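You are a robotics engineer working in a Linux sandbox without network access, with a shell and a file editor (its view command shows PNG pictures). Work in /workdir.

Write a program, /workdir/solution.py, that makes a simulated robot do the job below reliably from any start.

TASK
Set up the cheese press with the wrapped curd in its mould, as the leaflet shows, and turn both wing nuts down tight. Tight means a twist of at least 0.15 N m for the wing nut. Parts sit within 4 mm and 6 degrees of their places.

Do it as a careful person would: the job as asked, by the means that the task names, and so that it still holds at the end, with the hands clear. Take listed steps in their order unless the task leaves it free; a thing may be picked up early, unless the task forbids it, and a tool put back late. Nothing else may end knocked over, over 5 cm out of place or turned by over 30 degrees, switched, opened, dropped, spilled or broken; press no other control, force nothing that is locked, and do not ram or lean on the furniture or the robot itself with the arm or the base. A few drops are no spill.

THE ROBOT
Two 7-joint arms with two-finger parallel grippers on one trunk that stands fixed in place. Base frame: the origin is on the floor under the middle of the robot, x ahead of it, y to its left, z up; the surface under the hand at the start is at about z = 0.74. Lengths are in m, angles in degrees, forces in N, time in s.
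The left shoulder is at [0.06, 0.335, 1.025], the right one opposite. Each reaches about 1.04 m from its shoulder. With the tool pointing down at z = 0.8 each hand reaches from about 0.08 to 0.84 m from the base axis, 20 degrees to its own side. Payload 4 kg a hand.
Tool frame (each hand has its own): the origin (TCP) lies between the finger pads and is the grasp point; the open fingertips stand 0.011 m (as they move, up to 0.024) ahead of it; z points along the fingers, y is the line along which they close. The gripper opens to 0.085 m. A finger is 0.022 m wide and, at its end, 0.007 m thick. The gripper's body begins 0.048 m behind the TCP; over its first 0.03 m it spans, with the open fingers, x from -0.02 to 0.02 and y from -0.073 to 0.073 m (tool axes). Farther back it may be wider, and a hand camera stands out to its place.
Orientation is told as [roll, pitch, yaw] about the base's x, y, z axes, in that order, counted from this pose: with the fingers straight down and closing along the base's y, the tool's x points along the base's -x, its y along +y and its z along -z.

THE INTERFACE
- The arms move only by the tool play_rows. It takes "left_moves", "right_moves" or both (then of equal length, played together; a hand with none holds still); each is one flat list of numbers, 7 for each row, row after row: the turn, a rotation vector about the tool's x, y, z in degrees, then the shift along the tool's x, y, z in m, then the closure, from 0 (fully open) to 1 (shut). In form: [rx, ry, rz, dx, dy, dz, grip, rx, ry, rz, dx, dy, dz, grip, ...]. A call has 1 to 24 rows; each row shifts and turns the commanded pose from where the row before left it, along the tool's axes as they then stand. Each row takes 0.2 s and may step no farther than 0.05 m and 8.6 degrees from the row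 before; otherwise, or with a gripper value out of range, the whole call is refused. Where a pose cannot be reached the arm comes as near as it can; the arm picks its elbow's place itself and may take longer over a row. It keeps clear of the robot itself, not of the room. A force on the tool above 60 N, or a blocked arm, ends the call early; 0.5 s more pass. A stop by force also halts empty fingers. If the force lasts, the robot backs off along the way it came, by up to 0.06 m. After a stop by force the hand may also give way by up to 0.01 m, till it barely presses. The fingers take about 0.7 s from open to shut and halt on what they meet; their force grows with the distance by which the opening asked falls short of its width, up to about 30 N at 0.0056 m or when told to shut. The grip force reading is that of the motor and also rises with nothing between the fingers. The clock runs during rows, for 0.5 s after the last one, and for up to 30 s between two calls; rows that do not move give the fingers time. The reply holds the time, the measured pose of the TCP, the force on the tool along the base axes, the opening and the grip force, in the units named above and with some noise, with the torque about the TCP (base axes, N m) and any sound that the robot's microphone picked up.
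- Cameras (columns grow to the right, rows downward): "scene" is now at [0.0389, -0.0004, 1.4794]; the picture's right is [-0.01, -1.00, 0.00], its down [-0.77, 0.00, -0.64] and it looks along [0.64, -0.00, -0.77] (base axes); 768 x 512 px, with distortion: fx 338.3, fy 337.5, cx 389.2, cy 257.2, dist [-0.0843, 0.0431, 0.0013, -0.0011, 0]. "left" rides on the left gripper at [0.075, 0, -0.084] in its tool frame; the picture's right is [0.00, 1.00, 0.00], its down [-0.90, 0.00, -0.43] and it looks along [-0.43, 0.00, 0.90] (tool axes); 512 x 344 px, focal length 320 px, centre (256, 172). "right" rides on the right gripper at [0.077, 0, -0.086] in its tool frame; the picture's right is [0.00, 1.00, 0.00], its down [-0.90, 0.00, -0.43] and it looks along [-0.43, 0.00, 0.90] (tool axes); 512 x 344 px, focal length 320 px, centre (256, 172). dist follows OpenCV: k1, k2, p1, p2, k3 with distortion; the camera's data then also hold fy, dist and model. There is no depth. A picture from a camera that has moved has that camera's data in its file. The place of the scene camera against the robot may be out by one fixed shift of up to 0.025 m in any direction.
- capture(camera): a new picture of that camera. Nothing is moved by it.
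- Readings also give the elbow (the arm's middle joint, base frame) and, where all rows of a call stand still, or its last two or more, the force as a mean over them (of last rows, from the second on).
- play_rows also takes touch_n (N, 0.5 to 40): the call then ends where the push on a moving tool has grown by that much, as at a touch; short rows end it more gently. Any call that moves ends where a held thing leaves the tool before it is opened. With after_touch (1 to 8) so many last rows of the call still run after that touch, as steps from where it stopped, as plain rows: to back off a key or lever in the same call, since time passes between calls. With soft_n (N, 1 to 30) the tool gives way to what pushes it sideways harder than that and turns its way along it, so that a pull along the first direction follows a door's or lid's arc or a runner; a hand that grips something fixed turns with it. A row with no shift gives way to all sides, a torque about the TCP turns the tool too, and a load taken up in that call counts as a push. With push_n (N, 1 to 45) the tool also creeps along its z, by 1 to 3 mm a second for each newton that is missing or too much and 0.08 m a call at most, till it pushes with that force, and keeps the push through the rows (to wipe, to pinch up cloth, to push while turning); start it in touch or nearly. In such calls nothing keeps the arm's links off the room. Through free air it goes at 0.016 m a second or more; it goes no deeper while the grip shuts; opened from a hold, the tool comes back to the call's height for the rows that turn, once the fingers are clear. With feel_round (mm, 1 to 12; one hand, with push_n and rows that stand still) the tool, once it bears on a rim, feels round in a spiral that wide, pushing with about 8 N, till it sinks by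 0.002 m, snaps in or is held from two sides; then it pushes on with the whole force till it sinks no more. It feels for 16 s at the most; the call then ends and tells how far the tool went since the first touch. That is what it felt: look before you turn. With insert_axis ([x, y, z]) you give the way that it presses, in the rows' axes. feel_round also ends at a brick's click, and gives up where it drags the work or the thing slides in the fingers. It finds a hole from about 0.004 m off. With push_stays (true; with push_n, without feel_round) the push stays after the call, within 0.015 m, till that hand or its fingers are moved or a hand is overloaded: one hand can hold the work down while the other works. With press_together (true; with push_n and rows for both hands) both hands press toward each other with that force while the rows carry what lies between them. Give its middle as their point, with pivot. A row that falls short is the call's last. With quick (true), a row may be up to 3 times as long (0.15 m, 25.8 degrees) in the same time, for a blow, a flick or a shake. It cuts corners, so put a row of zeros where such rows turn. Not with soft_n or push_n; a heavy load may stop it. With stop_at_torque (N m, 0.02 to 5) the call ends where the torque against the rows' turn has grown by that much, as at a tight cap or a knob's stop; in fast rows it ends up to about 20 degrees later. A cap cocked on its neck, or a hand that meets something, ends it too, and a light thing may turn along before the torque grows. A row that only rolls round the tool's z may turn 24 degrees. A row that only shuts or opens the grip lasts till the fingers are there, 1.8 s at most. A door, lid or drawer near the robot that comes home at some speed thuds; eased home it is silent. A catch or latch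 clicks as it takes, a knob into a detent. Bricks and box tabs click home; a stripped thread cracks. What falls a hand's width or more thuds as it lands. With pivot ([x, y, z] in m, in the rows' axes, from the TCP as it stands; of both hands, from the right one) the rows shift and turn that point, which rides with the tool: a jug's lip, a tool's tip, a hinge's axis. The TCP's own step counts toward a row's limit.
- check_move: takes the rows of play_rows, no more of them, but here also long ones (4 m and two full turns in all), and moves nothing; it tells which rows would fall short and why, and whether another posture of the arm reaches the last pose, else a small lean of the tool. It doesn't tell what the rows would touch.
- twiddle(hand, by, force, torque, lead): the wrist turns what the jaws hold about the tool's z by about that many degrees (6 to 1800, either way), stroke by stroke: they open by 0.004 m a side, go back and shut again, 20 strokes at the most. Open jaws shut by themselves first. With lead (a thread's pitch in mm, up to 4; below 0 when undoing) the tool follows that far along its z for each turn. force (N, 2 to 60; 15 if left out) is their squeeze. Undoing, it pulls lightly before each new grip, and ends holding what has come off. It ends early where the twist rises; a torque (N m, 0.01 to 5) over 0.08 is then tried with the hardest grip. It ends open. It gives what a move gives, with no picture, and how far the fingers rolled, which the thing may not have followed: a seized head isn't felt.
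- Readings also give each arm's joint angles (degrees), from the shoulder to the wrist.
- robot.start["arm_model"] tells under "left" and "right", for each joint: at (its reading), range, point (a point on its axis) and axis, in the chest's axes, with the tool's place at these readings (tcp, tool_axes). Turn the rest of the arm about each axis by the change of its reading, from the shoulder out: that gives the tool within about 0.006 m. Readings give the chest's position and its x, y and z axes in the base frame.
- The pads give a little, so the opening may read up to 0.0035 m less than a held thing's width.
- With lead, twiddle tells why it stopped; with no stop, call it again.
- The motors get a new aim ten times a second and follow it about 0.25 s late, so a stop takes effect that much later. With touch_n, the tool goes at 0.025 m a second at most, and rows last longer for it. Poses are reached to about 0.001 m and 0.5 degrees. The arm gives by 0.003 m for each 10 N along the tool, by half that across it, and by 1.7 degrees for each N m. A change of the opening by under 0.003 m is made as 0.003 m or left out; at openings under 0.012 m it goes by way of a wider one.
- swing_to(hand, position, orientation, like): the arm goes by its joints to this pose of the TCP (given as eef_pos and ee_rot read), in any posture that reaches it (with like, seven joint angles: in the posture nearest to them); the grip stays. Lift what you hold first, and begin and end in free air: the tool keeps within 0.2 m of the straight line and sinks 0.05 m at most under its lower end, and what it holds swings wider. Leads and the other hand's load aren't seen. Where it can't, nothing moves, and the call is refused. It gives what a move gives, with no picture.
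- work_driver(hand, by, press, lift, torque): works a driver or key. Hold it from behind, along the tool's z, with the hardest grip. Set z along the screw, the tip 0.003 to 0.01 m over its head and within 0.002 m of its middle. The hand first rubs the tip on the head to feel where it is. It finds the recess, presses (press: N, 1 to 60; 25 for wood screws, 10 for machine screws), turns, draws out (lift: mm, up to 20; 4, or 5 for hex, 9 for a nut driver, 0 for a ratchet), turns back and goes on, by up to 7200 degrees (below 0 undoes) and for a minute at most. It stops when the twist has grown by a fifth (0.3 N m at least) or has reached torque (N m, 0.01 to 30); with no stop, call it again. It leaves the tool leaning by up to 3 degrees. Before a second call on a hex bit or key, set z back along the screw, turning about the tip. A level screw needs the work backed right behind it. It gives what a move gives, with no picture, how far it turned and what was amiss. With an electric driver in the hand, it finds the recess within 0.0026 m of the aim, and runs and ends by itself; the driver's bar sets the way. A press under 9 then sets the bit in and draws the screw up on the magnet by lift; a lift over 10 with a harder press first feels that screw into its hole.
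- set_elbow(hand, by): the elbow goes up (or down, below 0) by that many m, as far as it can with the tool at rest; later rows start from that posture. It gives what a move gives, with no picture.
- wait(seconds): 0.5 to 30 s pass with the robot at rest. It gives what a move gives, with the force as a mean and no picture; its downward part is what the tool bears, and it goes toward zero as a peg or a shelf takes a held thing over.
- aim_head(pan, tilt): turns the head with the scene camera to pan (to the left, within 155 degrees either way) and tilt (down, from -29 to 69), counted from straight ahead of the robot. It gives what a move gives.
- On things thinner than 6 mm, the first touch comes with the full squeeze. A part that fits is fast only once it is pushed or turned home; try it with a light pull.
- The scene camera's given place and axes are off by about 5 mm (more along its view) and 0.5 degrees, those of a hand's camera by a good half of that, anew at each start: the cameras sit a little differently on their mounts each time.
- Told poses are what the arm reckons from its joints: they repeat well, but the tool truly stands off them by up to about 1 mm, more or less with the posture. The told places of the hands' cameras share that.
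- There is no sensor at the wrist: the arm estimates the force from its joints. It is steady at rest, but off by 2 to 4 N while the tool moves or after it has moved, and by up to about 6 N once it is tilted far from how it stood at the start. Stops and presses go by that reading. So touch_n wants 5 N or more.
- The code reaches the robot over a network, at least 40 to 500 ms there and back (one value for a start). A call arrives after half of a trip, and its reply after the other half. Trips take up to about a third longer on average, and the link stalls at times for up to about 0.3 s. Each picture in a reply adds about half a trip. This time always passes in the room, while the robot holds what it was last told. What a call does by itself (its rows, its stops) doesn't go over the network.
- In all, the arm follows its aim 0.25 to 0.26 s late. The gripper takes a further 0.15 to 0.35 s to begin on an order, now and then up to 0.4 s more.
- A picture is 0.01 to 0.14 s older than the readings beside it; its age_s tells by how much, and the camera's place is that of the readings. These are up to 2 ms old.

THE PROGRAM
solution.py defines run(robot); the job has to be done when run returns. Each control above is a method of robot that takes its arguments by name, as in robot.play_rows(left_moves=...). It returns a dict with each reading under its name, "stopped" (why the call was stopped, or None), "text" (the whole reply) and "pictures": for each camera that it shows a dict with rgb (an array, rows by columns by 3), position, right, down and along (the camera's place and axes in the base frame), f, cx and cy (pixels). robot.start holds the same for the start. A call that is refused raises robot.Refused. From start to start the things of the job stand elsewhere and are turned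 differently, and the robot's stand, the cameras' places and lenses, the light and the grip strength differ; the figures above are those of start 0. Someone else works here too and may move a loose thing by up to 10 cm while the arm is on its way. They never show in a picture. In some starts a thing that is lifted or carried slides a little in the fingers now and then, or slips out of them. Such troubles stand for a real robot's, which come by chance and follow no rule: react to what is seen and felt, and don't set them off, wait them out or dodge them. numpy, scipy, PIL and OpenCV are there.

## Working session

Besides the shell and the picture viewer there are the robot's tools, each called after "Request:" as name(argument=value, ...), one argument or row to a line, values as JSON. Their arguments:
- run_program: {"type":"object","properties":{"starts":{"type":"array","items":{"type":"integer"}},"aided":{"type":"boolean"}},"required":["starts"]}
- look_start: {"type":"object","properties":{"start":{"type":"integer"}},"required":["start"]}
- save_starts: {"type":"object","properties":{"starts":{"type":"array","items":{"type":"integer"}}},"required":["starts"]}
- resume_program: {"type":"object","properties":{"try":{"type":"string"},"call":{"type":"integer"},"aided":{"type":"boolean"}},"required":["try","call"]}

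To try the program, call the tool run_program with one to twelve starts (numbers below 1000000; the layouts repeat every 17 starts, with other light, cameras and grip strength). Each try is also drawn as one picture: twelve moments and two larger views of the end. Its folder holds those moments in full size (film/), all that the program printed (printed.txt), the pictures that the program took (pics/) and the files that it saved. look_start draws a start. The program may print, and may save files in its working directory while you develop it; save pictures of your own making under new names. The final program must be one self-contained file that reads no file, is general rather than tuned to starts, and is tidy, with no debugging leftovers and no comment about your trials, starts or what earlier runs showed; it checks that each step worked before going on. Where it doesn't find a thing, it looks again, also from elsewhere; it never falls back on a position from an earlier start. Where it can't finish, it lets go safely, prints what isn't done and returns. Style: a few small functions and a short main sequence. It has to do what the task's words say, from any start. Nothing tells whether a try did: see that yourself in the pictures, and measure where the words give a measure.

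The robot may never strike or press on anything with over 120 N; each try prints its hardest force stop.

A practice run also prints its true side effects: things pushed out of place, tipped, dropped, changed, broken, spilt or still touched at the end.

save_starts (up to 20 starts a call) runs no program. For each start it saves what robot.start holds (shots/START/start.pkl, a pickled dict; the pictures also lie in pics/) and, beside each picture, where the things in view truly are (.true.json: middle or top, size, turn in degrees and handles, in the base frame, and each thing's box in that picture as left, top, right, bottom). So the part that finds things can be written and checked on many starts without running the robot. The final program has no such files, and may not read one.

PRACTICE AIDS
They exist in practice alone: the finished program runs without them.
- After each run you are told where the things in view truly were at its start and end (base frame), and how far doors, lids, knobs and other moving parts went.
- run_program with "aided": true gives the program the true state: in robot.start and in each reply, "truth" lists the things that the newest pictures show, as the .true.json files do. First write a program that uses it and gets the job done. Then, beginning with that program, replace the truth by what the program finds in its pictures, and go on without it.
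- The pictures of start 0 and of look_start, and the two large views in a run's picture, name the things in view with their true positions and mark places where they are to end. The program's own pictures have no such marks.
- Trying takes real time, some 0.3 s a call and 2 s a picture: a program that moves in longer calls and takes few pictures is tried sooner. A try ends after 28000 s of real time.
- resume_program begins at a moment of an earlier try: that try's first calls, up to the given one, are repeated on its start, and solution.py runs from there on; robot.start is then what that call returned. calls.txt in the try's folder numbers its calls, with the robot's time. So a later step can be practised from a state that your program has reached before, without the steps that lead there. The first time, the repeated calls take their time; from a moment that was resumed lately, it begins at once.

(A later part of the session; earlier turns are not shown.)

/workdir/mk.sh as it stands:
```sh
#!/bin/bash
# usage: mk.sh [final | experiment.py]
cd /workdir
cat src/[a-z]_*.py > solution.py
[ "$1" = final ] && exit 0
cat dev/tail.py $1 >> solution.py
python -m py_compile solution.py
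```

```bash
cd /workdir; grep -v 'fit\|press 0' runs/039_start114/log.txt | cut -c1-200 | head -70
```

```text
[64 747s p12] search 0.49 n0 18s board [ 0.6095 -0.0235  0.738 ] tilt 0.0 yaw 88.9 ERR [-0.5  2.5 -1.5] foot -2.0 true tilt 0 yaw -91.0
[64 747s p12] search 0.73 n12 23s bar [ 0.4637 -0.0034  0.7562] tilt 90.0 yaw -85.5 ERR [-0.3  0.9  0.2] foot 0.3 true tilt 90 yaw -86.0
[64 747s p12] search 0.60 n13 4s nut [ 0.4313 -0.1893  0.7478] tilt 87.4 yaw -134.3 ERR [-0.7  0.5 -0.7] foot -1.2 true tilt 90 yaw -135.0
[64 747s p12] search 0.58 n14 4s nut [ 0.5406 -0.3107  0.7557] tilt 84.5 yaw -55.5 ERR [ 0.6  0.8 -1.2] foot 3.8 true tilt 90 yaw -56.0
[81 794s p16] ===== put_on bar real 571 cpu 55
[94 814s p19] search 0.64 n14 51s bar [ 0.4635 -0.0036  0.7567] tilt 90.0 yaw -85.7 ERR [-0.4  0.7  0.7] foot 0.7 true tilt 90 yaw -86.0
[94 814s p19] search 0.64 n11 51s bar [ 0.4635 -0.0036  0.7567] tilt 90.0 yaw -85.7 ERR [-0.5  0.7  0.7] foot 0.7 true tilt 90 yaw -86.0
[94 814s p19] plan bar 0s right
[94 814s p19] plan bar 10s right grip 3 | [ 0.4546 -0.0044  0.7851] lean 0 q [ 16.  52. -40.  91.  40.  52.  23.] | [ 0.6101 -0.0264  0.7932] lean 0 q [ 13.  63. -40.  61.  38.  68. 100.]
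[95 845s p19] jaw 0.0300 width 0.0296 gf 0.0
[103 854s p20] lower ends 0.0 above; z 0.7851 F [-1.1  0.   1. ] q [ 15.  54. -44.  91.  45.  54.  19.]
[103 854s p20] jaw 0.0300 width 0.0296 gf 0.0
[104 855s p20] jaw 0.0000 width 0.0181 gf 30.3
[108 858s p21]   hold 0.71 bar [ 0.4628 -0.0044  0.7707] tilt 90.5 yaw -85.8 ERR [-0.2 -0.1  0.6] foot -0.3 true tilt 90 yaw -86.0 [-1.1  9.2 28.8] [   0.9  126.6 -127.3] w 0.0181 gf 30.0
[113 866s p21]     play_rows stopped in row 10 (right hand): touch
[114 868s p21]     play_rows stopped in row 3 (right hand): touch
[114 868s p21] lower ends 7.1 above; z 0.7940 F [-1.5  1.2  1.6] q [ -2.  67. -50.  58.  48.  73.  78.]
[115 869s p21] jaw 0.0300 width 0.0300 gf 0.1
[115 869s p21] put_down [ 0.6681 -0.1462  0.794 ] lean 0
[130 887s p24] search 0.76 n14 54s bar [ 0.6761 -0.1422  0.7651] tilt 90.1 yaw -59.7 ERR [-0.7  0.3  0.1] foot 0.0 true tilt 90 yaw -60.0
[130 887s p24] search 0.76 n11 50s bar [ 0.6761 -0.1422  0.7651] tilt 90.1 yaw -59.7 ERR [-0.7  0.3  0.1] foot 0.0 true tilt 90 yaw -60.0
[130 887s p24] SHOVE [ 0.6467 -0.1593  0.7972] [ 0.6726 -0.1442  0.8052]
[131 919s p24] jaw 0.0000 width 0.0000 gf 23.5
[135 925s p24] lower ends -0.1 above; z 0.7971 F [-1.2  2.3  1.3] q [  2.  58. -31.  66.  30.  62.  -4.]
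[150 944s p27] search 0.78 n14 3s bar [ 0.6958 -0.1307  0.7487] tilt 0.0 yaw 120.4 ERR [-1.2  0.3 -0.3] foot -0.3 true tilt 0 yaw -60.0
[163 963s p30] search 0.76 n14 52s bar [ 0.6957 -0.1308  0.7495] tilt 0.0 yaw 120.4 ERR [-1.3  0.2  0.5] foot 0.5 true tilt 0 yaw -60.0
[163 963s p30] search 0.76 n11 47s bar [ 0.6957 -0.1308  0.7495] tilt 0.0 yaw 120.4 ERR [-1.3  0.2  0.5] foot 0.5 true tilt 0 yaw -60.0
[163 963s p30] plan bar 0s right grip 0 | [ 0.7043 -0.1454  0.775 ] lean 0 q [  3.  70. -40.  47.  39.  73. -92.] | [0.3492 0.0546 0.8902] lean 0 q [ 28.  39. -40.  92.  28.  60.  21.]
[164 994s p30] jaw 0.0520 width 0.0525 gf 0.0
[172 1002s p31] lower ends -0.3 above; z 0.7747 F [-2.2  2.7  0.5] q [ 11.  66. -16.  47.  16.  69. -83.]
[173 1003s p31] jaw 0.0450 width 0.0451 gf 0.0
[174 1005s p31] jaw 0.0000 width 0.0318 gf 30.6
[178 1009s p32]   hold 0.84 bar [ 0.695  -0.1309  0.7637] tilt 0.4 yaw 120.2 ERR [-0.   1.2 -0.3] foot 0.0 true tilt 0 yaw -60.0 [-17.6  -0.   25.5] [  -0.1 -179.7   -0.3] w 0.0318 gf 30.7
[184 1019s p33]   hold 0.64 bar [0.3522 0.0361 0.9175] tilt 1.0 yaw -82.3 ERR [0.1 0.3 1.5] foot -0.2 true tilt 1 yaw 98.0 [-18.6   0.   25.1] [  0.  179.1   0.2] w 0.0318 gf 30.7
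[189 1023s p34]   hold 0.64 bar [0.3518 0.0384 0.9108] tilt 0.2 yaw -82.3 ERR [-0.2  0.4  1.8] foot 2.5 true tilt 1 yaw 98.0 [-18.5  -0.   25. ] [  0.  179.1   0.1] w 0.0318 gf 30.8
[193 1030s p34]     play_rows stopped in row 17 (right hand): touch
[193 1030s p34] lower ends 2.4 above; z 0.8904 F [-1.8  1.7  2.5] q [ 21.  44. -55.  92.  39.  64.  11.]
[194 1032s p34] jaw 0.0450 width 0.0451 gf 0.0
[213 1052s p38] seated True [ -0.2   0.3 124.1] bar [0.3517 0.0381 0.8649] tilt 0.0 yaw -82.6 ERR [-0.3  0.1  0.9] foot 0.9 true tilt 0 yaw 97.0
[216 1061s p38] seated True [-0.1  1.  26.9] dish [0.3525 0.038  0.7676] tilt 0.6 yaw -82.4 ERR [-0.5  0.1  1.6] foot 1.1 true tilt 0 yaw 149.0
[216 1061s p38] seated True [ 0.1  1.7 29.9] mould [0.3532 0.038  0.7707] tilt 0.3 yaw -82.4 ERR [-0.8  0.2  0.7] foot 0.5 true tilt 0 yaw -44.0
[216 1061s p38] seated True [ 0.8  1.8 90.9] block [0.3534 0.0373 0.8317] tilt 0.3 yaw -82.4 ERR [-0.6  0.4  1.7] foot 1.6 true tilt 0 yaw -5.0
[216 1061s p38] seated True [ -0.2   0.3 124.1] bar [0.3517 0.0381 0.8649] tilt 0.0 yaw -82.6 ERR [-0.3  0.1  0.9] foot 0.9 true tilt 0 yaw 97.0
[216 1061s p38] PRINT Not done: the nut is not in its place; the nut is not in its place; a nut is not tight; a nut is not tight
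[216 1061s p38] FINAL dish [-0.1  1.  26.9] mould [ 0.1  1.7 29.9] curd [-0.  0. 36.] follower [-0.1  2.  76.3] block [ 0.8  1.8 90.9] bar [ -0.2   0.3 124.1]
[216 1061s p38] END elbow 0.3651 real 1070 cpu 384
```

```bash
cd /workdir; ls dev
```

```text
base.py
c1.py
e1.py
e10.py
e11.py
e12.py
e13.py
e2.py
e3.py
e4.py
e5.py
e6.py
e7.py
e8.py
e9.py
exp1.py
exp2.py
exp3.py
exp4.py
follow.py
geo.py
holds.py
lib.py
mont.py
offs.py
pp.py
ref.py
smoke.py
stand.py
stats.py
sub.py
t1.py
t10.py
t11.py
t12.py
t13.py
t14.py
t15.py
t16.py
t17.py
t18.py
t19.py
t2.py
t20.py
t21.py
t22.py
t23.py
t24.py
t25.py
t26.py
t27.py
t28.py
t29.py
t3.py
t30.py
t31.py
t32.py
t33.py
t34.py
t35.py
t36.py
t37.py
t38.py
t39.py
t4.py
t40.py
t41.py
t42.py
t43.py
t44.py
t5.py
t6.py
t7.py
t8.py
t9.py
tail.py
tight.py
tz.py
```

```bash
cd /workdir; cat src/a_geometry.py | head -40; cat src/e_arm.py
```

```text
"""Sets up the cheese press and turns both wing nuts down tight.

The parts are modelled as solids whose edges are fitted to the hand cameras' pictures. The press base is
first set down near the robot, where both hands can work from straight above; the parts then go on in the
leaflet's order. Lengths are in metres, angles in degrees.
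"""
import contextlib
import copy
import functools
import itertools

import cv2
import numpy as np
from scipy.spatial.transform import Rotation

MM = 0.001
X, Y, Z = np.eye(3)
SIDES = (-1, 1)
DOWN = np.diag([-1.0, 1.0, -1.0])
OPEN = 85 * MM


class Trouble(Exception):
    """A step did not work."""


# ---------------------------------------------------------------- poses (4 x 4 matrices)

def length(v):
    return np.sqrt(np.einsum('...i,...i', v, v))


def unit(v):
    return v / (length(v)[..., None] + 1e-12)


def pose(position=(0, 0, 0), axes=np.eye(3)):
    T = np.eye(4)
    T[:3, :3], T[:3, 3] = axes, position
    return T
# ---------------------------------------------------------------- the arms

EASY_POSTURE = np.array([0, 45, -40, 90, 35, 60, 0.0])
JOINT_LIMITS = np.array([(-160, 160), (5, 115), (-160, 160), (15, 140), (-160, 160), (15, 110), (-150, 150)])


class Arm:
    """An arm with its gripper, its camera and the part that it holds."""

    def __init__(self, robot, side):
        self.robot, self.side, self.name = robot, side, 'left' if side > 0 else 'right'
        model = robot.start['arm_model'][self.name]
        chest = pose(robot.start['chest position'], np.transpose(robot.start['chest axes']))
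        self.zero, self.pivots = np.array(model['at']), apply(chest, model['point'])
        self.axes = unit(np.array(model['axis']) @ chest[:3, :3].T)
        self.tool = chest @ pose(model['tcp'], np.transpose(model['tool_axes']))
        self.lens, self.wood, self.opening, self.wall = np.eye(4), np.zeros(2), OPEN, 0.52
        self.load = self.hold = self.grip = None
        self.note(robot.start)
        self.mount = apply(inverse(self.T), robot.start['pictures'][self.name]['position'])

    def note(self, reply):
        """Takes the readings from a reply; returns why its call was stopped, if it was."""
        keys = 'eef_pos', 'ee_rot', 'gripper_width', 'gripper_force', 'joint angles', 'elbow'
        position, angles, self.width, self.squeeze, self.joints, self.elbow = (reply[f'{self.name}_{k}'] for k in keys)
        self.T = pose(position, Rotation.from_euler('xyz', angles, degrees=True).as_matrix() @ DOWN)
        if self.load:
            self.load.T = self.T @ self.hold
        return reply['stopped']

    def chain(self, joints):
        """The joints' points and axes, and the tool's pose."""
        T, points, axes = np.eye(4), [], []
        spins = Rotation.from_rotvec(self.axes * (joints - self.zero)[:, None], degrees=True).as_matrix()
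        for pivot, axis, spin in zip(self.pivots, self.axes, spins):
            points.append(apply(T, pivot))
            axes.append(T[:3, :3] @ axis)
            T = T @ pose(pivot - spin @ pivot, spin)
        return np.array(points), np.array(axes), T @ self.tool

    def posture(self, T):
        """Joint angles for a tool pose with the elbow up and out, and by how much they miss it."""
        joints = EASY_POSTURE.copy()
        for _ in range(20):
            points, axes, tool = self.chain(joints)
            miss = np.r_[T[:3, 3] - tool[:3, 3], 0.3 * np.radians(swing_between(tool[:3, 2], T[:3, 2]))]
            if length(miss) < MM:
                break
            rates = np.hstack([np.cross(axes, tool[:3, 3] - points), 0.3 * axes]) * (np.arange(7) != 2)[:, None]
            change = np.degrees(np.linalg.solve(rates @ rates.T + 1e-4 * np.eye(7), rates @ miss))
            joints += change * min(1, 25 / np.abs(change).max())
        joints[6] = wrap(joints[6] + self.side * turn_of(inverse(tool) @ T)[2])
        return joints, length(miss)

    def strain(self, T):
        """A cost for coming near the joints' limits, or near the wall with the elbow."""
        joints, miss = self.posture(T)
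        spare = np.minimum(joints - JOINT_LIMITS[:, 0], JOINT_LIMITS[:, 1] - joints)
        if miss > MM or spare.min() < 0:
            return np.inf
        return np.maximum(20 - spare, 0).sum() + 300 * max(self.chain(joints)[0][3, 1] - self.wall + 0.1, 0)

    def wound(self, T=None):
        """How far the wrist is rolled clockwise from the middle of its range, now or at a pose."""
        return self.side * (self.joints if T is None else self.posture(T)[0])[6]

    def route(self, start, end, stride):
        """Poses along a straight way, rolling the way round that the wrist's range allows."""
        shift, swing = end[:3, 3] - start[:3, 3], swing_between(start[:3, 2], end[:3, 2])
        roll = turn_of(inverse(moved(start, spin=swing)) @ end)[2]
        if length(shift) > 0.05 or np.hypot(roll, length(swing)) > 5:
            roll += 360 * round((self.wound(end) - self.wound() - roll) / 360)
        count = int(max(length(shift) / stride, np.hypot(length(swing), roll) / 8)) + 1
        return [moved(start, k * shift, k * swing) @ turn(k * roll * Z) for k in np.linspace(0, 1, count + 1)]

    def moves(self, poses):
        steps = [inverse(a) @ b for a, b in zip(poses, poses[1:])]
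        rows = [[*turn_of(step), *step[:3, 3], 1 - self.opening / OPEN] for step in steps]
        return {f'{self.name}_moves': np.ravel(rows).tolist()}

    def play(self, poses, **options):
        """Moves through the poses, with the elbow kept off the wall on the left; returns why it stopped early."""
        while len(poses) > 1:
            if self.elbow[1] > self.wall - 0.13:
                self.note(self.robot.set_elbow(hand=self.name, by=0.2))
            count = int(np.clip((self.wall - 0.08 - self.elbow[1]) / 0.035, 2, 24))
            if stopped := self.note(self.robot.play_rows(**self.moves(poses[:count + 1]), **options)):
                return stopped
            poses = poses[count:]

    def go(self, T, within=2 * MM):
        """Moves straight to a pose through free air."""
        for _ in range(3):
            miss = inverse(self.T) @ T
            if length(miss[:3, 3]) + 0.08 * np.radians(length(turn_of(miss))) < within:
                return
            poses = self.route(self.T, T, 0.03)
            if len(poses) > 3 and 'fall short' in self.robot.check_move(**self.moves(thinned(poses)))['text']:
                raise Trouble('a pose is out of reach')
            if stopped := self.play(poses):
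                raise Trouble(stopped)
        if length(self.T[:3, 3] - T[:3, 3]) > 4 * MM:
            raise Trouble('the hand did not arrive')

    def lower(self, T, touch=6):
        """Creeps to a pose or till the hand meets something; returns how far above the pose it ends."""
        while True:
            start = self.T[2, 3]
            stopped = self.play(self.route(self.T, T, 3 * MM), touch_n=touch)
            above, progress = self.T[2, 3] - T[2, 3], start - self.T[2, 3]
            if not stopped or above < 4 * MM or progress < 2.5 * MM:
                return above

    def twist(self, angle, lead=0.0, **options):
        """Rolls the hand clockwise and advances it by a thread's lead for each turn."""
        angles = np.linspace(0, angle, int(abs(angle) / 8.4) + 2)
        return self.play([self.T @ pose(a / 360 * lead * Z) @ turn(a * Z) for a in angles], **options)

    def jaw(self, opening):
        if opening != self.opening:
            self.opening = opening
            if self.play([self.T, self.T]):
                self.play([self.T, self.T])

    def holds(self):
        return abs(self.width - self.grip.width) < min(4 * MM, 0.7 * self.grip.width)

    def clasp(self, grip):
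        """Shuts the fingers, a little further each time if a soft thing gives way; tells whether they hold it."""
        self.grip = grip
        for extra in (0, 0.8 * MM, 1.6 * MM) if grip.squeeze else [0]:
            self.jaw(grip.width + 5 * MM if grip.squeeze else min(grip.loose, grip.wide))
            self.jaw(grip.squeeze - extra)
            self.settle()
            if self.holds() and self.squeeze > 1.7:
                return True
        return False

    def home(self):
        return hand_down((0.52, min(0.4 * self.side, self.wall - 0.15), 1.03), 180)

    def awkward(self):
        return np.abs(self.posture(self.T)[0] - self.joints)[:6].max() > 60

    def unfold(self):
        """Lifts the hand and swings the arm by its joints into the easy posture."""
        self.play(self.route(self.T, raised(self.T, 1.03), 0.03))
        T = moved(self.home(), 0.03 * Z, -90 * self.side * Z)
        angles = Rotation.from_matrix(T[:3, :3] @ DOWN).as_euler('xyz', degrees=True)
        self.note(self.robot.swing_to(hand=self.name, position=T[:3, 3].tolist(), orientation=angles.tolist(),
                                      like=self.posture(T)[0].tolist()))

    def settle(self):
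        self.note(self.robot.wait(seconds=0.5))

    def look(self):
        self.settle()
        return View(self.robot.capture(camera=self.name)['pictures'][self.name], self)


def thinned(poses):
    """No more of the poses than one call takes."""
    return [poses[round(i)] for i in np.linspace(0, len(poses) - 1, min(len(poses), 25))]
```

```bash
cd /workdir; export OMP_NUM_THREADS=1 OPENBLAS_NUM_THREADS=1; ./mk.sh; timeout 560 python dev/smoke.py 3 2>&1 | tail -8; ./mk.sh final; python -m py_compile solution.py; diff final_037.py solution.py; python -m pyflakes solution.py 2>/dev/null; awk 'length>120' solution.py; grep -n "open(\|pickle\|truth\|import " solution.py; rm -rf src_040; cp -r src src_040; cp solution.py final_040.py
```

```text
[1132] The press is set up and both nuts are tight.
done 795 50s
343c343,345
<             *(Grip((x, 0, 10), (0, 180), width=32, wide=42, squeeze=0, loose=42, spins=HALF_TURNS) for x in (0, 55))],
---
>             *(Grip((x, 0, 10), (0, 180), width=32, wide=42, squeeze=0, loose=42, spins=HALF_TURNS) for x in (0, 55)),
>             *(Grip((x, 12, 9), (0, 180), width=18, wide=30, squeeze=0, loose=30, roll=90, spins=HALF_TURNS)
>               for x in (0, 50, -50))],
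1064a1067,1070
> def on_edge(part):
>     return part.kind == 'bar' and abs(tilt(part.T) - 90) < 30
> 
> 
1070c1076
<     topple = part.kind == 'bar' and abs(tilt(part.T) - 90) < 30
---
>     topple = on_edge(part)
1212c1218
<     """Pushes a part that cannot be gripped where it lies a little way towards more room."""
---
>     """Pushes a part a little way towards more room, or tips a bar off its edge."""
1219a1226,1234
> def make_ready(bench, part):
>     """Sets a part aside so that it is easier to take; it is shoved if it cannot be gripped or stays on its edge."""
>     if set_aside(bench, part):
>         if not on_edge(part):
>             return
>         bench.locate(part)
>     shove(bench, part)
> 
> 
1373,1374c1388
<         if not set_aside(bench, part):
<             shove(bench, part)
---
>         make_ready(bench, part)
7:import contextlib
8:import copy
9:import functools
10:import itertools
12:import cv2
13:import numpy as np
14:from scipy.spatial.transform import Rotation
```

Request:
run_program(
  starts=[125,126,127,128,129,130,131,132,133,134,135,136],
  aided=false,
)

```text
start 125: the program ran to its end; ended at 1664 s after 1237 calls; force stops 0; side effects: none; picture: runs/040_start125/film.png
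truly, at the start (base frame, m): cheese press base middle [0.628, 0.028, 0.831], turned -90.0 degrees; drip dish middle [0.664, 0.292, 0.758], turned -72.0 degrees; cheese mould middle [0.727, -0.188, 0.782], turned -166.0 degrees; wrapped curd middle [0.631, -0.251, 0.769], turned -4.0 degrees; wooden follower middle [0.486, 0.312, 0.769], turned 163.0 degrees; push block middle [0.477, 0.211, 0.766], turned 139.0 degrees; pressing bar middle [0.513, 0.027, 0.768], turned -90.0 degrees; wing nut middle [0.56, -0.131, 0.758], turned 22.0 degrees; wing nut middle [0.553, -0.266, 0.758], turned -121.0 degrees; cheese press parts board middle [0.598, 0.027, 0.749], turned -90.0 degrees; teal t-shirt middle [0.608, -0.539, 0.775], its own corners (two of the hem, then the upper outer ends) [[0.633, -0.599, 0.741], [0.586, -0.549, 0.741], [0.619, -0.433, 0.741], [0.648, -0.515, 0.741]], the middle of its top edge [0.63, -0.523, 0.817], 17% lying open
truly, at the end (base frame, m): cheese press base middle [0.317, 0.022, 0.822], turned 93.0 degrees; drip dish middle [0.316, 0.023, 0.775], turned -174.0 degrees; cheese mould middle [0.317, 0.023, 0.803], turned 2.0 degrees; wooden follower middle [0.316, 0.022, 0.836], turned 31.0 degrees; push block middle [0.317, 0.023, 0.847], turned 50.0 degrees; pressing bar middle [0.317, 0.022, 0.873], turned -88.0 degrees; wing nut middle [0.321, -0.056, 0.894], turned -51.0 degrees; wing nut middle [0.313, 0.1, 0.893], turned 24.0 degrees; teal t-shirt middle [0.608, -0.539, 0.775], its own corners (two of the hem, then the upper outer ends) [[0.633, -0.599, 0.741], [0.586, -0.549, 0.741], [0.619, -0.433, 0.741], [0.648, -0.515, 0.741]], the middle of its top edge [0.63, -0.523, 0.817], 17% lying open
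The press is set up and both nuts are tight.

start 126: the program ran to its end; ended at 1662 s after 1290 calls; force stops 0; side effects: none; picture: runs/040_start126/film.png
truly, at the start (base frame, m): cheese press base middle [0.656, -0.022, 0.83], turned 172.0 degrees; drip dish middle [0.65, 0.233, 0.758], turned -94.0 degrees; cheese mould middle [0.662, 0.099, 0.782], turned 98.0 degrees; wrapped curd middle [0.653, -0.294, 0.769], turned -27.0 degrees; wooden follower middle [0.543, 0.275, 0.769], turned -94.0 degrees; push block middle [0.472, 0.275, 0.763], turned 104.0 degrees; pressing bar middle [0.509, 0.017, 0.768], turned -94.0 degrees; wing nut middle [0.47, -0.116, 0.758], turned -81.0 degrees; wing nut middle [0.494, -0.289, 0.758], turned -120.0 degrees; cheese press parts board middle [0.594, 0.011, 0.749], turned -94.0 degrees; teal t-shirt middle [0.608, -0.539, 0.775], its own corners (two of the hem, then the upper outer ends) [[0.633, -0.599, 0.741], [0.586, -0.549, 0.741], [0.619, -0.433, 0.741], [0.648, -0.515, 0.741]], the middle of its top edge [0.63, -0.523, 0.817], 17% lying open
truly, at the end (base frame, m): cheese press base middle [0.303, 0.032, 0.822], turned 73.0 degrees; drip dish middle [0.304, 0.033, 0.775], turned 144.0 degrees; cheese mould middle [0.303, 0.033, 0.803], turned 81.0 degrees; wooden follower middle [0.303, 0.032, 0.836], turned -95.0 degrees; push block middle [0.303, 0.031, 0.847], turned -17.0 degrees; pressing bar middle [0.304, 0.031, 0.873], turned -107.0 degrees; wing nut middle [0.326, 0.107, 0.895], turned -80.0 degrees; wing nut middle [0.28, -0.042, 0.892], turned -54.0 degrees; teal t-shirt middle [0.608, -0.539, 0.775], its own corners (two of the hem, then the upper outer ends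) [[0.633, -0.599, 0.741], [0.586, -0.549, 0.741], [0.619, -0.433, 0.741], [0.648, -0.515, 0.741]], the middle of its top edge [0.63, -0.523, 0.817], 17% lying open
The press is set up and both nuts are tight.

start 127: the program ran to its end; ended at 1859 s after 1336 calls; force stops 0; side effects: none; picture: runs/040_start127/film.png
truly, at the start (base frame, m): cheese press base middle [0.652, 0.064, 0.831], turned 83.0 degrees; drip dish middle [0.636, 0.278, 0.758], turned -168.0 degrees; cheese mould middle [0.735, -0.164, 0.782], turned -72.0 degrees; wrapped curd middle [0.492, -0.243, 0.769], turned -179.0 degrees; wooden follower middle [0.48, 0.313, 0.769], turned -155.0 degrees; push block middle [0.506, 0.222, 0.766], turned -26.0 degrees; pressing bar middle [0.512, 0.008, 0.768], turned -86.0 degrees; wing nut middle [0.463, -0.086, 0.75], turned -58.0 degrees; wing nut middle [0.731, -0.267, 0.758], turned -145.0 degrees; cheese press parts board middle [0.597, 0.014, 0.749], turned -86.0 degrees; teal t-shirt middle [0.609, -0.539, 0.775], its own corners (two of the hem, then the upper outer ends) [[0.633, -0.599, 0.741], [0.586, -0.548, 0.741], [0.62, -0.433, 0.741], [0.648, -0.514, 0.741]], the middle of its top edge [0.63, -0.523, 0.817], 17% lying open
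truly, at the end (base frame, m): cheese press base middle [0.321, 0.072, 0.822], turned -79.0 degrees; drip dish middle [0.321, 0.073, 0.775], turned -173.0 degrees; cheese mould middle [0.322, 0.073, 0.803], turned 119.0 degrees; wooden follower middle [0.321, 0.073, 0.836], turned 66.0 degrees; push block middle [0.32, 0.073, 0.847], turned -165.0 degrees; pressing bar middle [0.32, 0.072, 0.873], turned -79.0 degrees; wing nut middle [0.335, -0.004, 0.894], turned 85.0 degrees; wing nut middle [0.306, 0.149, 0.893], turned 137.0 degrees; teal t-shirt middle [0.609, -0.539, 0.775], its own corners (two of the hem, then the upper outer ends) [[0.633, -0.599, 0.741], [0.586, -0.548, 0.741], [0.62, -0.433, 0.741], [0.648, -0.514, 0.741]], the middle of its top edge [0.63, -0.523, 0.817], 17% lying open
The press is set up and both nuts are tight.

start 128: the program ran to its end; ended at 1694 s after 1288 calls; force stops 0; side effects: none; picture: runs/040_start128/film.png
truly, at the start (base frame, m): cheese press base middle [0.635, -0.04, 0.831], turned -90.0 degrees; drip dish middle [0.65, 0.245, 0.758], turned 127.0 degrees; cheese mould middle [0.653, -0.202, 0.782], turned -176.0 degrees; wrapped curd middle [0.677, -0.344, 0.769], turned -25.0 degrees; wooden follower middle [0.529, 0.12, 0.769], turned 169.0 degrees; push block middle [0.466, 0.257, 0.764], turned -6.0 degrees; pressing bar middle [0.52, -0.04, 0.768], turned -90.0 degrees; wing nut middle [0.456, -0.072, 0.749], turned 174.0 degrees; wing nut middle [0.583, -0.248, 0.758], turned 169.0 degrees; cheese press parts board middle [0.605, -0.04, 0.749], turned -90.0 degrees; teal t-shirt middle [0.608, -0.589, 0.775], its own corners (two of the hem, then the upper outer ends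) [[0.633, -0.649, 0.741], [0.586, -0.599, 0.741], [0.619, -0.483, 0.741], [0.648, -0.565, 0.741]], the middle of its top edge [0.63, -0.573, 0.817], 17% lying open
truly, at the end (base frame, m): cheese press base middle [0.326, 0.037, 0.822], turned -91.0 degrees; drip dish middle [0.327, 0.037, 0.775], turned 125.0 degrees; cheese mould middle [0.326, 0.038, 0.803], turned -42.0 degrees; wooden follower middle [0.327, 0.038, 0.836], turned 108.0 degrees; push block middle [0.327, 0.037, 0.847], turned -126.0 degrees; pressing bar middle [0.327, 0.036, 0.873], turned -91.0 degrees; wing nut middle [0.328, 0.115, 0.894], turned 90.0 degrees; wing nut middle [0.325, -0.041, 0.893], turned 84.0 degrees; teal t-shirt middle [0.608, -0.589, 0.775], its own corners (two of the hem, then the upper outer ends) [[0.633, -0.649, 0.741], [0.586, -0.599, 0.741], [0.619, -0.483, 0.741], [0.648, -0.565, 0.741]], the middle of its top edge [0.63, -0.573, 0.817], 17% lying open
The press is set up and both nuts are tight.

start 129: the program ran to its end; ended at 1706 s after 1286 calls; force stops 0; side effects: none; picture: runs/040_start129/film.png
truly, at the start (base frame, m): cheese press base middle [0.633, 0.022, 0.831], turned 88.0 degrees; drip dish middle [0.674, 0.232, 0.758], turned 14.0 degrees; cheese mould middle [0.747, -0.18, 0.78], turned 160.0 degrees; wrapped curd middle [0.586, -0.201, 0.769], turned -134.0 degrees; wooden follower middle [0.518, 0.274, 0.769], turned -118.0 degrees; push block middle [0.509, 0.152, 0.766], turned 5.0 degrees; pressing bar middle [0.521, 0.006, 0.768], turned -91.0 degrees; wing nut middle [0.453, -0.074, 0.749], turned 35.0 degrees; wing nut middle [0.481, -0.281, 0.758], turned 122.0 degrees; cheese press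 parts board middle [0.606, 0.006, 0.749], turned -91.0 degrees
truly, at the end (base frame, m): cheese press base middle [0.342, 0.107, 0.822], turned -87.0 degrees; drip dish middle [0.343, 0.107, 0.775], turned -104.0 degrees; cheese mould middle [0.343, 0.107, 0.803], turned -1.0 degrees; wooden follower middle [0.342, 0.107, 0.836], turned 35.0 degrees; push block middle [0.343, 0.107, 0.847], turned 37.0 degrees; pressing bar middle [0.342, 0.108, 0.873], turned -88.0 degrees; wing nut middle [0.338, 0.185, 0.893], turned 25.0 degrees; wing nut middle [0.346, 0.029, 0.894], turned 161.0 degrees; teal t-shirt middle [0.608, -0.539, 0.775], its own corners (two of the hem, then the upper outer ends) [[0.633, -0.599, 0.741], [0.586, -0.549, 0.741], [0.619, -0.433, 0.741], [0.648, -0.515, 0.741]], the middle of its top edge [0.63, -0.523, 0.817], 17% lying open
The press is set up and both nuts are tight.

start 130: the program ran to its end; ended at 1893 s after 1345 calls; force stops 0; side effects: none; picture: runs/040_start130/film.png
truly, at the start (base frame, m): cheese press base middle [0.685, -0.04, 0.831], turned -90.0 degrees; drip dish middle [0.731, 0.231, 0.758], turned -46.0 degrees; cheese mould middle [0.798, -0.22, 0.78], turned 43.0 degrees; wrapped curd middle [0.533, -0.308, 0.769], turned -166.0 degrees; wooden follower middle [0.557, 0.246, 0.769], turned 9.0 degrees; push block middle [0.54, 0.13, 0.766], turned -111.0 degrees; pressing bar middle [0.57, -0.04, 0.768], turned -90.0 degrees; wing nut middle [0.532, -0.206, 0.758], turned 170.0 degrees; wing nut middle [0.641, -0.193, 0.758], turned -113.0 degrees; cheese press parts board middle [0.655, -0.04, 0.749], turned -90.0 degrees; teal t-shirt middle [0.658, -0.589, 0.775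], its own corners (two of the hem, then the upper outer ends) [[0.683, -0.649, 0.741], [0.636, -0.599, 0.741], [0.669, -0.483, 0.741], [0.698, -0.565, 0.741]], the middle of its top edge [0.68, -0.573, 0.817], 17% lying open
truly, at the end (base frame, m): cheese press base middle [0.392, 0.043, 0.822], turned 80.0 degrees; drip dish middle [0.393, 0.043, 0.775], turned -162.0 degrees; cheese mould middle [0.393, 0.043, 0.803], turned -133.0 degrees; wooden follower middle [0.393, 0.043, 0.836], turned -29.0 degrees; push block middle [0.392, 0.043, 0.847], turned -120.0 degrees; pressing bar middle [0.392, 0.043, 0.873], turned -99.0 degrees; wing nut middle [0.405, 0.12, 0.893], turned 179.0 degrees; wing nut middle [0.379, -0.034, 0.894], turned -92.0 degrees; teal t-shirt middle [0.658, -0.589, 0.775], its own corners (two of the hem, then the upper outer ends) [[0.683, -0.649, 0.741], [0.636, -0.599, 0.741], [0.669, -0.483, 0.741], [0.698, -0.565, 0.741]], the middle of its top edge [0.68, -0.573, 0.817], 17% lying open
Mishap: the dish is no longer where it was
The press is set up and both nuts are tight.

start 131: the program ran to its end; ended at 2261 s after 1561 calls; force stops 0; side effects: none; picture: runs/040_start131/film.png
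truly, at the start (base frame, m): cheese press base middle [0.683, 0.055, 0.831], turned 98.0 degrees; drip dish middle [0.662, 0.278, 0.758], turned -99.0 degrees; cheese mould middle [0.694, -0.184, 0.782], turned -96.0 degrees; wrapped curd middle [0.636, -0.35, 0.766], turned -82.0 degrees; wooden follower middle [0.472, 0.234, 0.766], turned -53.0 degrees; push block middle [0.533, 0.114, 0.766], turned 32.0 degrees; pressing bar middle [0.525, -0.025, 0.768], turned -91.0 degrees; wing nut middle [0.424, -0.182, 0.749], turned -135.0 degrees; wing nut middle [0.531, -0.318, 0.758], turned -56.0 degrees; cheese press parts board middle [0.61, -0.026, 0.749], turned -91.0 degrees; teal t-shirt middle [0.608, -0.589, 0.775], its own corners (two of the hem, then the upper outer ends) [[0.633, -0.649, 0.741], [0.586, -0.599, 0.741], [0.619, -0.483, 0.741], [0.648, -0.565, 0.741]], the middle of its top edge [0.63, -0.573, 0.817], 17% lying open
truly, at the end (base frame, m): cheese press base middle [0.363, 0.035, 0.822], turned -88.0 degrees; drip dish middle [0.363, 0.034, 0.775], turned 172.0 degrees; cheese mould middle [0.363, 0.034, 0.803], turned -50.0 degrees; wooden follower middle [0.363, 0.034, 0.836], turned -19.0 degrees; push block middle [0.362, 0.034, 0.847], turned 124.0 degrees; pressing bar middle [0.362, 0.036, 0.873], turned -88.0 degrees; wing nut middle [0.365, -0.043, 0.894], turned -55.0 degrees; wing nut middle [0.36, 0.113, 0.893], turned -154.0 degrees; teal t-shirt middle [0.608, -0.589, 0.775], its own corners (two of the hem, then the upper outer ends) [[0.633, -0.649, 0.741], [0.586, -0.599, 0.741], [0.619, -0.483, 0.741], [0.648, -0.565, 0.741]], the middle of its top edge [0.63, -0.573, 0.817], 17% lying open
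Mishap: the curd has slipped
Mishap: stopped in row 4 (right hand): the held thing left the tool; the commanded pose is now the measured one
The press is set up and both nuts are tight.

start 132: the program ran to its end; ended at 3168 s after 1896 calls; force stops 0; side effects: none; picture: runs/040_start132/film.png
truly, at the start (base frame, m): cheese press base middle [0.699, 0.114, 0.831], turned -91.0 degrees; drip dish middle [0.708, 0.435, 0.757], turned 118.0 degrees; cheese mould middle [0.742, -0.052, 0.782], turned 31.0 degrees; wrapped curd middle [0.631, -0.204, 0.767], turned 166.0 degrees; wooden follower middle [0.566, 0.373, 0.769], turned -14.0 degrees; push block middle [0.552, 0.282, 0.766], turned -69.0 degrees; pressing bar middle [0.584, 0.115, 0.768], turned -91.0 degrees; wing nut middle [0.497, -0.057, 0.749], turned 109.0 degrees; wing nut middle [0.57, -0.154, 0.758], turned -73.0 degrees; cheese press parts board middle [0.669, 0.114, 0.749], turned -91.0 degrees
truly, at the end (base frame, m): cheese press base middle [0.392, 0.118, 0.822], turned 90.0 degrees; drip dish middle [0.392, 0.118, 0.775], turned -2.0 degrees; cheese mould middle [0.392, 0.117, 0.803], turned -129.0 degrees; wooden follower middle [0.392, 0.117, 0.836], turned -178.0 degrees; push block middle [0.392, 0.117, 0.847], turned -50.0 degrees; pressing bar middle [0.391, 0.117, 0.873], turned -90.0 degrees; wing nut middle [0.391, 0.196, 0.893], turned -5.0 degrees; wing nut middle [0.392, 0.04, 0.894], turned -19.0 degrees; teal t-shirt middle [0.659, -0.439, 0.775], its own corners (two of the hem, then the upper outer ends) [[0.683, -0.499, 0.741], [0.636, -0.448, 0.741], [0.67, -0.333, 0.741], [0.698, -0.414, 0.741]], the middle of its top edge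 [0.68, -0.423, 0.817], 17% lying open; cheese press parts board middle [0.669, 0.114, 0.749], turned -91.0 degrees
Mishap: stopped in row 4 (right hand): the held thing left the tool; the commanded pose is now the measured one
Mishap: the curd has slipped
Mishap: stopped in row 4 (left hand): the held thing left the tool; the commanded pose is now the measured one
Mishap: stopped in row 8 (right hand): the held thing left the tool; the commanded pose is now the measured one
Mishap: the nut has slipped
The press is set up and both nuts are tight.

start 133: the program ran to its end; ended at 1632 s after 1241 calls; force stops 0; side effects: none; picture: runs/040_start133/film.png
truly, at the start (base frame, m): cheese press base middle [0.715, -0.031, 0.831], turned -168.0 degrees; drip dish middle [0.733, 0.262, 0.758], turned 144.0 degrees; cheese mould middle [0.728, -0.188, 0.782], turned 86.0 degrees; wrapped curd middle [0.643, -0.272, 0.769], turned -178.0 degrees; wooden follower middle [0.585, 0.278, 0.767], turned 152.0 degrees; push block middle [0.514, 0.127, 0.763], turned 106.0 degrees; pressing bar middle [0.57, -0.04, 0.768], turned -90.0 degrees; wing nut middle [0.492, -0.144, 0.749], turned 106.0 degrees; wing nut middle [0.755, -0.286, 0.758], turned 4.0 degrees; cheese press parts board middle [0.655, -0.04, 0.749], turned -90.0 degrees
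truly, at the end (base frame, m): cheese press base middle [0.381, 0.021, 0.822], turned -90.0 degrees; drip dish middle [0.382, 0.021, 0.775], turned -6.0 degrees; cheese mould middle [0.382, 0.021, 0.803], turned 131.0 degrees; wooden follower middle [0.382, 0.02, 0.836], turned -96.0 degrees; push block middle [0.382, 0.021, 0.847], turned 92.0 degrees; pressing bar middle [0.381, 0.02, 0.873], turned -90.0 degrees; wing nut middle [0.38, 0.099, 0.894], turned -162.0 degrees; wing nut middle [0.381, -0.057, 0.893], turned 159.0 degrees; teal t-shirt middle [0.658, -0.589, 0.775], its own corners (two of the hem, then the upper outer ends) [[0.683, -0.649, 0.741], [0.636, -0.599, 0.741], [0.669, -0.483, 0.741], [0.698, -0.565, 0.741]], the middle of its top edge [0.68, -0.573, 0.817], 17% lying open
The press is set up and both nuts are tight.

start 134: the program ran to its end; ended at 2159 s after 1545 calls; force stops 0; side effects: none; picture: runs/040_start134/film.png
truly, at the start (base frame, m): cheese press base middle [0.723, -0.053, 0.831], turned -81.0 degrees; drip dish middle [0.727, 0.21, 0.758], turned -24.0 degrees; cheese mould middle [0.777, -0.242, 0.782], turned 92.0 degrees; wrapped curd middle [0.617, -0.336, 0.769], turned -145.0 degrees; wooden follower middle [0.523, 0.214, 0.766], turned -142.0 degrees; push block middle [0.607, 0.19, 0.766], turned -47.0 degrees; pressing bar middle [0.577, -0.033, 0.768], turned -91.0 degrees; wing nut middle [0.554, -0.191, 0.758], turned 81.0 degrees; wing nut middle [0.516, -0.304, 0.749], turned 10.0 degrees; cheese press parts board middle [0.662, -0.034, 0.749], turned -91.0 degrees
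truly, at the end (base frame, m): cheese press base middle [0.398, 0.029, 0.822], turned -89.0 degrees; drip dish middle [0.398, 0.029, 0.775], turned -23.0 degrees; cheese mould middle [0.398, 0.028, 0.803], turned -89.0 degrees; wooden follower middle [0.398, 0.027, 0.836], turned -111.0 degrees; push block middle [0.398, 0.027, 0.847], turned -60.0 degrees; pressing bar middle [0.398, 0.03, 0.873], turned -90.0 degrees; wing nut middle [0.397, 0.107, 0.892], turned 32.0 degrees; wing nut middle [0.399, -0.049, 0.895], turned -105.0 degrees; teal t-shirt middle [0.658, -0.589, 0.775], its own corners (two of the hem, then the upper outer ends) [[0.683, -0.649, 0.741], [0.636, -0.599, 0.741], [0.669, -0.483, 0.741], [0.698, -0.565, 0.741]], the middle of its top edge [0.68, -0.573, 0.817], 17% lying open
Mishap: the base came down askew
The press is set up and both nuts are tight.

start 135: the program ran to its end; ended at 1882 s after 1246 calls; force stops 0; side effects: none; picture: runs/040_start135/film.png
truly, at the start (base frame, m): cheese press base middle [0.685, 0.01, 0.831], turned -90.0 degrees; drip dish middle [0.704, 0.287, 0.758], turned 5.0 degrees; cheese mould middle [0.805, -0.204, 0.778], turned 80.0 degrees; wrapped curd middle [0.678, -0.242, 0.769], turned -76.0 degrees; wooden follower middle [0.597, 0.3, 0.769], turned -177.0 degrees; push block middle [0.55, 0.19, 0.766], turned 22.0 degrees; pressing bar middle [0.57, 0.01, 0.768], turned -90.0 degrees; wing nut middle [0.627, -0.177, 0.758], turned 102.0 degrees; wing nut middle [0.756, -0.275, 0.758], turned -37.0 degrees; cheese press parts board middle [0.655, 0.01, 0.749], turned -90.0 degrees; teal t-shirt middle [0.659, -0.539, 0.775], its own corners (two of the hem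, then the upper outer ends) [[0.683, -0.599, 0.741], [0.636, -0.548, 0.741], [0.67, -0.433, 0.741], [0.698, -0.514, 0.741]], the middle of its top edge [0.68, -0.523, 0.817], 17% lying open
truly, at the end (base frame, m): cheese press base middle [0.391, 0.028, 0.822], turned -92.0 degrees; drip dish middle [0.392, 0.028, 0.775], turned 64.0 degrees; cheese mould middle [0.391, 0.028, 0.803], turned 96.0 degrees; wooden follower middle [0.391, 0.029, 0.836], turned 76.0 degrees; push block middle [0.392, 0.028, 0.847], turned -11.0 degrees; pressing bar middle [0.391, 0.027, 0.873], turned -93.0 degrees; wing nut middle [0.394, 0.106, 0.894], turned -117.0 degrees; wing nut middle [0.388, -0.05, 0.893], turned -160.0 degrees; teal t-shirt middle [0.659, -0.539, 0.775], its own corners (two of the hem, then the upper outer ends) [[0.683, -0.599, 0.741], [0.636, -0.548, 0.741], [0.67, -0.433, 0.741], [0.698, -0.514, 0.741]], the middle of its top edge [0.68, -0.523, 0.817], 17% lying open
The press is set up and both nuts are tight.

start 136: the program ran to its end; ended at 2019 s after 1284 calls; force stops 0; side effects: none; picture: runs/040_start136/film.png
truly, at the start (base frame, m): cheese press base middle [0.632, -0.018, 0.831], turned -87.0 degrees; drip dish middle [0.63, 0.207, 0.758], turned -87.0 degrees; cheese mould middle [0.662, -0.192, 0.782], turned -87.0 degrees; wrapped curd middle [0.495, -0.312, 0.769], turned -176.0 degrees; wooden follower middle [0.468, 0.231, 0.769], turned -164.0 degrees; push block middle [0.473, 0.105, 0.766], turned -175.0 degrees; pressing bar middle [0.518, -0.025, 0.768], turned -87.0 degrees; wing nut middle [0.494, -0.175, 0.758], turned 42.0 degrees; wing nut middle [0.637, -0.291, 0.758], turned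 -81.0 degrees; cheese press parts board middle [0.603, -0.02, 0.749], turned -87.0 degrees; teal t-shirt middle [0.608, -0.589, 0.775], its own corners (two of the hem, then the upper outer ends) [[0.633, -0.649, 0.741], [0.586, -0.599, 0.741], [0.619, -0.483, 0.741], [0.648, -0.565, 0.741]], the middle of its top edge [0.63, -0.573, 0.817], 17% lying open
truly, at the end (base frame, m): cheese press base middle [0.33, 0.026, 0.822], turned 88.0 degrees; drip dish middle [0.329, 0.026, 0.775], turned 106.0 degrees; cheese mould middle [0.329, 0.026, 0.803], turned 45.0 degrees; wooden follower middle [0.329, 0.026, 0.836], turned -106.0 degrees; push block middle [0.329, 0.027, 0.847], turned -91.0 degrees; pressing bar middle [0.329, 0.027, 0.873], turned -92.0 degrees; wing nut middle [0.327, -0.052, 0.894], turned 14.0 degrees; wing nut middle [0.332, 0.104, 0.893], turned 89.0 degrees; teal t-shirt middle [0.608, -0.589, 0.775], its own corners (two of the hem, then the upper outer ends) [[0.633, -0.649, 0.741], [0.586, -0.599, 0.741], [0.619, -0.483, 0.741], [0.648, -0.565, 0.741]], the middle of its top edge [0.63, -0.573, 0.817], 17% lying open
The press is set up and both nuts are tight.
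```

```bash
cd /workdir; cat dev/tight.py | head -40; for s in 125 126 131 132 134; do echo == $s; tail -3 runs/040_start$s/calls.txt | cut -c1-160; ls runs/040_start$s runs/040_start$s/film | tr '\n' ' '; echo; done; cat runs/040_start132/printed.txt | head -30
```

```text
import re,sys,glob
for d in sys.argv[1:]:
    print('==',d)
    out=''
    for l in open(d+'/log.txt'):
        if 'straddle gap' in l:
            m=re.search(r'gap (\S+) wound (\S+).*base (\[.*?\]) (\S+) bar tilt (\S+)',l); 
            if out: print(out)
            out=f'gap {m[1]} b{m[4]} t{m[5]}:'
        elif 'TIGHT' in l:
            m=re.search(r'TIGHT r\d (\w+) (RESISTED)? ?roll (\S+) wound (\S+) lag (\S+) nut yaw (\S+) z (\S+) w (\S+) Tz (\S+).*\] (\S+) seen (\S+) (\S+)',l)
            out+=f' {m[1][0]}{"R" if m[2] else ""}[L{m[5]} n{float(m[6]):.0f} b{float(m[10]):.0f}]'
        elif 'PRINT' in l: out+=' !'+l.split('PRINT')[1].strip()[14:50] if out else ''
    print(out)
== 125
1235 1658.3 s check_move
1236 1662.9 s play_rows
1237 1663.9 s play_rows
runs/040_start125: calls.txt film film.png pics printed.txt solution.py  runs/040_start125/film: 00_0s.png 01_46s.png 02_111s.png 03_176s.png 04_244s.png 05_388s.png 06_565s.png 07_817s.png 08_958s.png 09_1180s.png 10_1382s.png 11_1664s.png 
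== 126
1288 1653.7 s capture
1289 1657.6 s check_move
1290 1662.0 s play_rows
runs/040_start126: calls.txt film film.png pics printed.txt solution.py  runs/040_start126/film: 00_0s.png 01_43s.png 02_105s.png 03_168s.png 04_263s.png 05_407s.png 06_559s.png 07_767s.png 08_949s.png 09_1172s.png 10_1370s.png 11_1662s.png 
== 131
1559 2255.1 s check_move
1560 2260.0 s play_rows
1561 2261.2 s play_rows
runs/040_start131: calls.txt film film.png pics printed.txt solution.py  runs/040_start131/film: 00_0s.png 01_46s.png 02_133s.png 03_211s.png 04_322s.png 05_491s.png 06_762s.png 07_946s.png 08_1165s.png 09_1435s.png 10_1863s.png 11_2261s.png 
== 132
1894 3160.9 s check_move
1895 3165.3 s play_rows
1896 3167.3 s play_rows
runs/040_start132: calls.txt film film.png pics printed.txt solution.py  runs/040_start132/film: 00_0s.png 01_68s.png 02_145s.png 03_286s.png 04_550s.png 05_842s.png 06_1037s.png 07_1417s.png 08_1935s.png 09_2508s.png 10_2780s.png 11_3168s.png 
== 134
1543 2151.5 s capture
1544 2154.8 s check_move
1545 2158.5 s play_rows
runs/040_start134: calls.txt film film.png pics printed.txt solution.py  runs/040_start134/film: 00_0s.png 01_44s.png 02_119s.png 03_196s.png 04_305s.png 05_486s.png 06_783s.png 07_965s.png 08_1193s.png 09_1470s.png 10_1809s.png 11_2159s.png 
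Mishap: stopped in row 4 (right hand): the held thing left the tool; the commanded pose is now the measured one
Mishap: the curd has slipped
Mishap: stopped in row 4 (left hand): the held thing left the tool; the commanded pose is now the measured one
Mishap: stopped in row 8 (right hand): the held thing left the tool; the commanded pose is now the measured one
Mishap: the nut has slipped
The press is set up and both nuts are tight.
```

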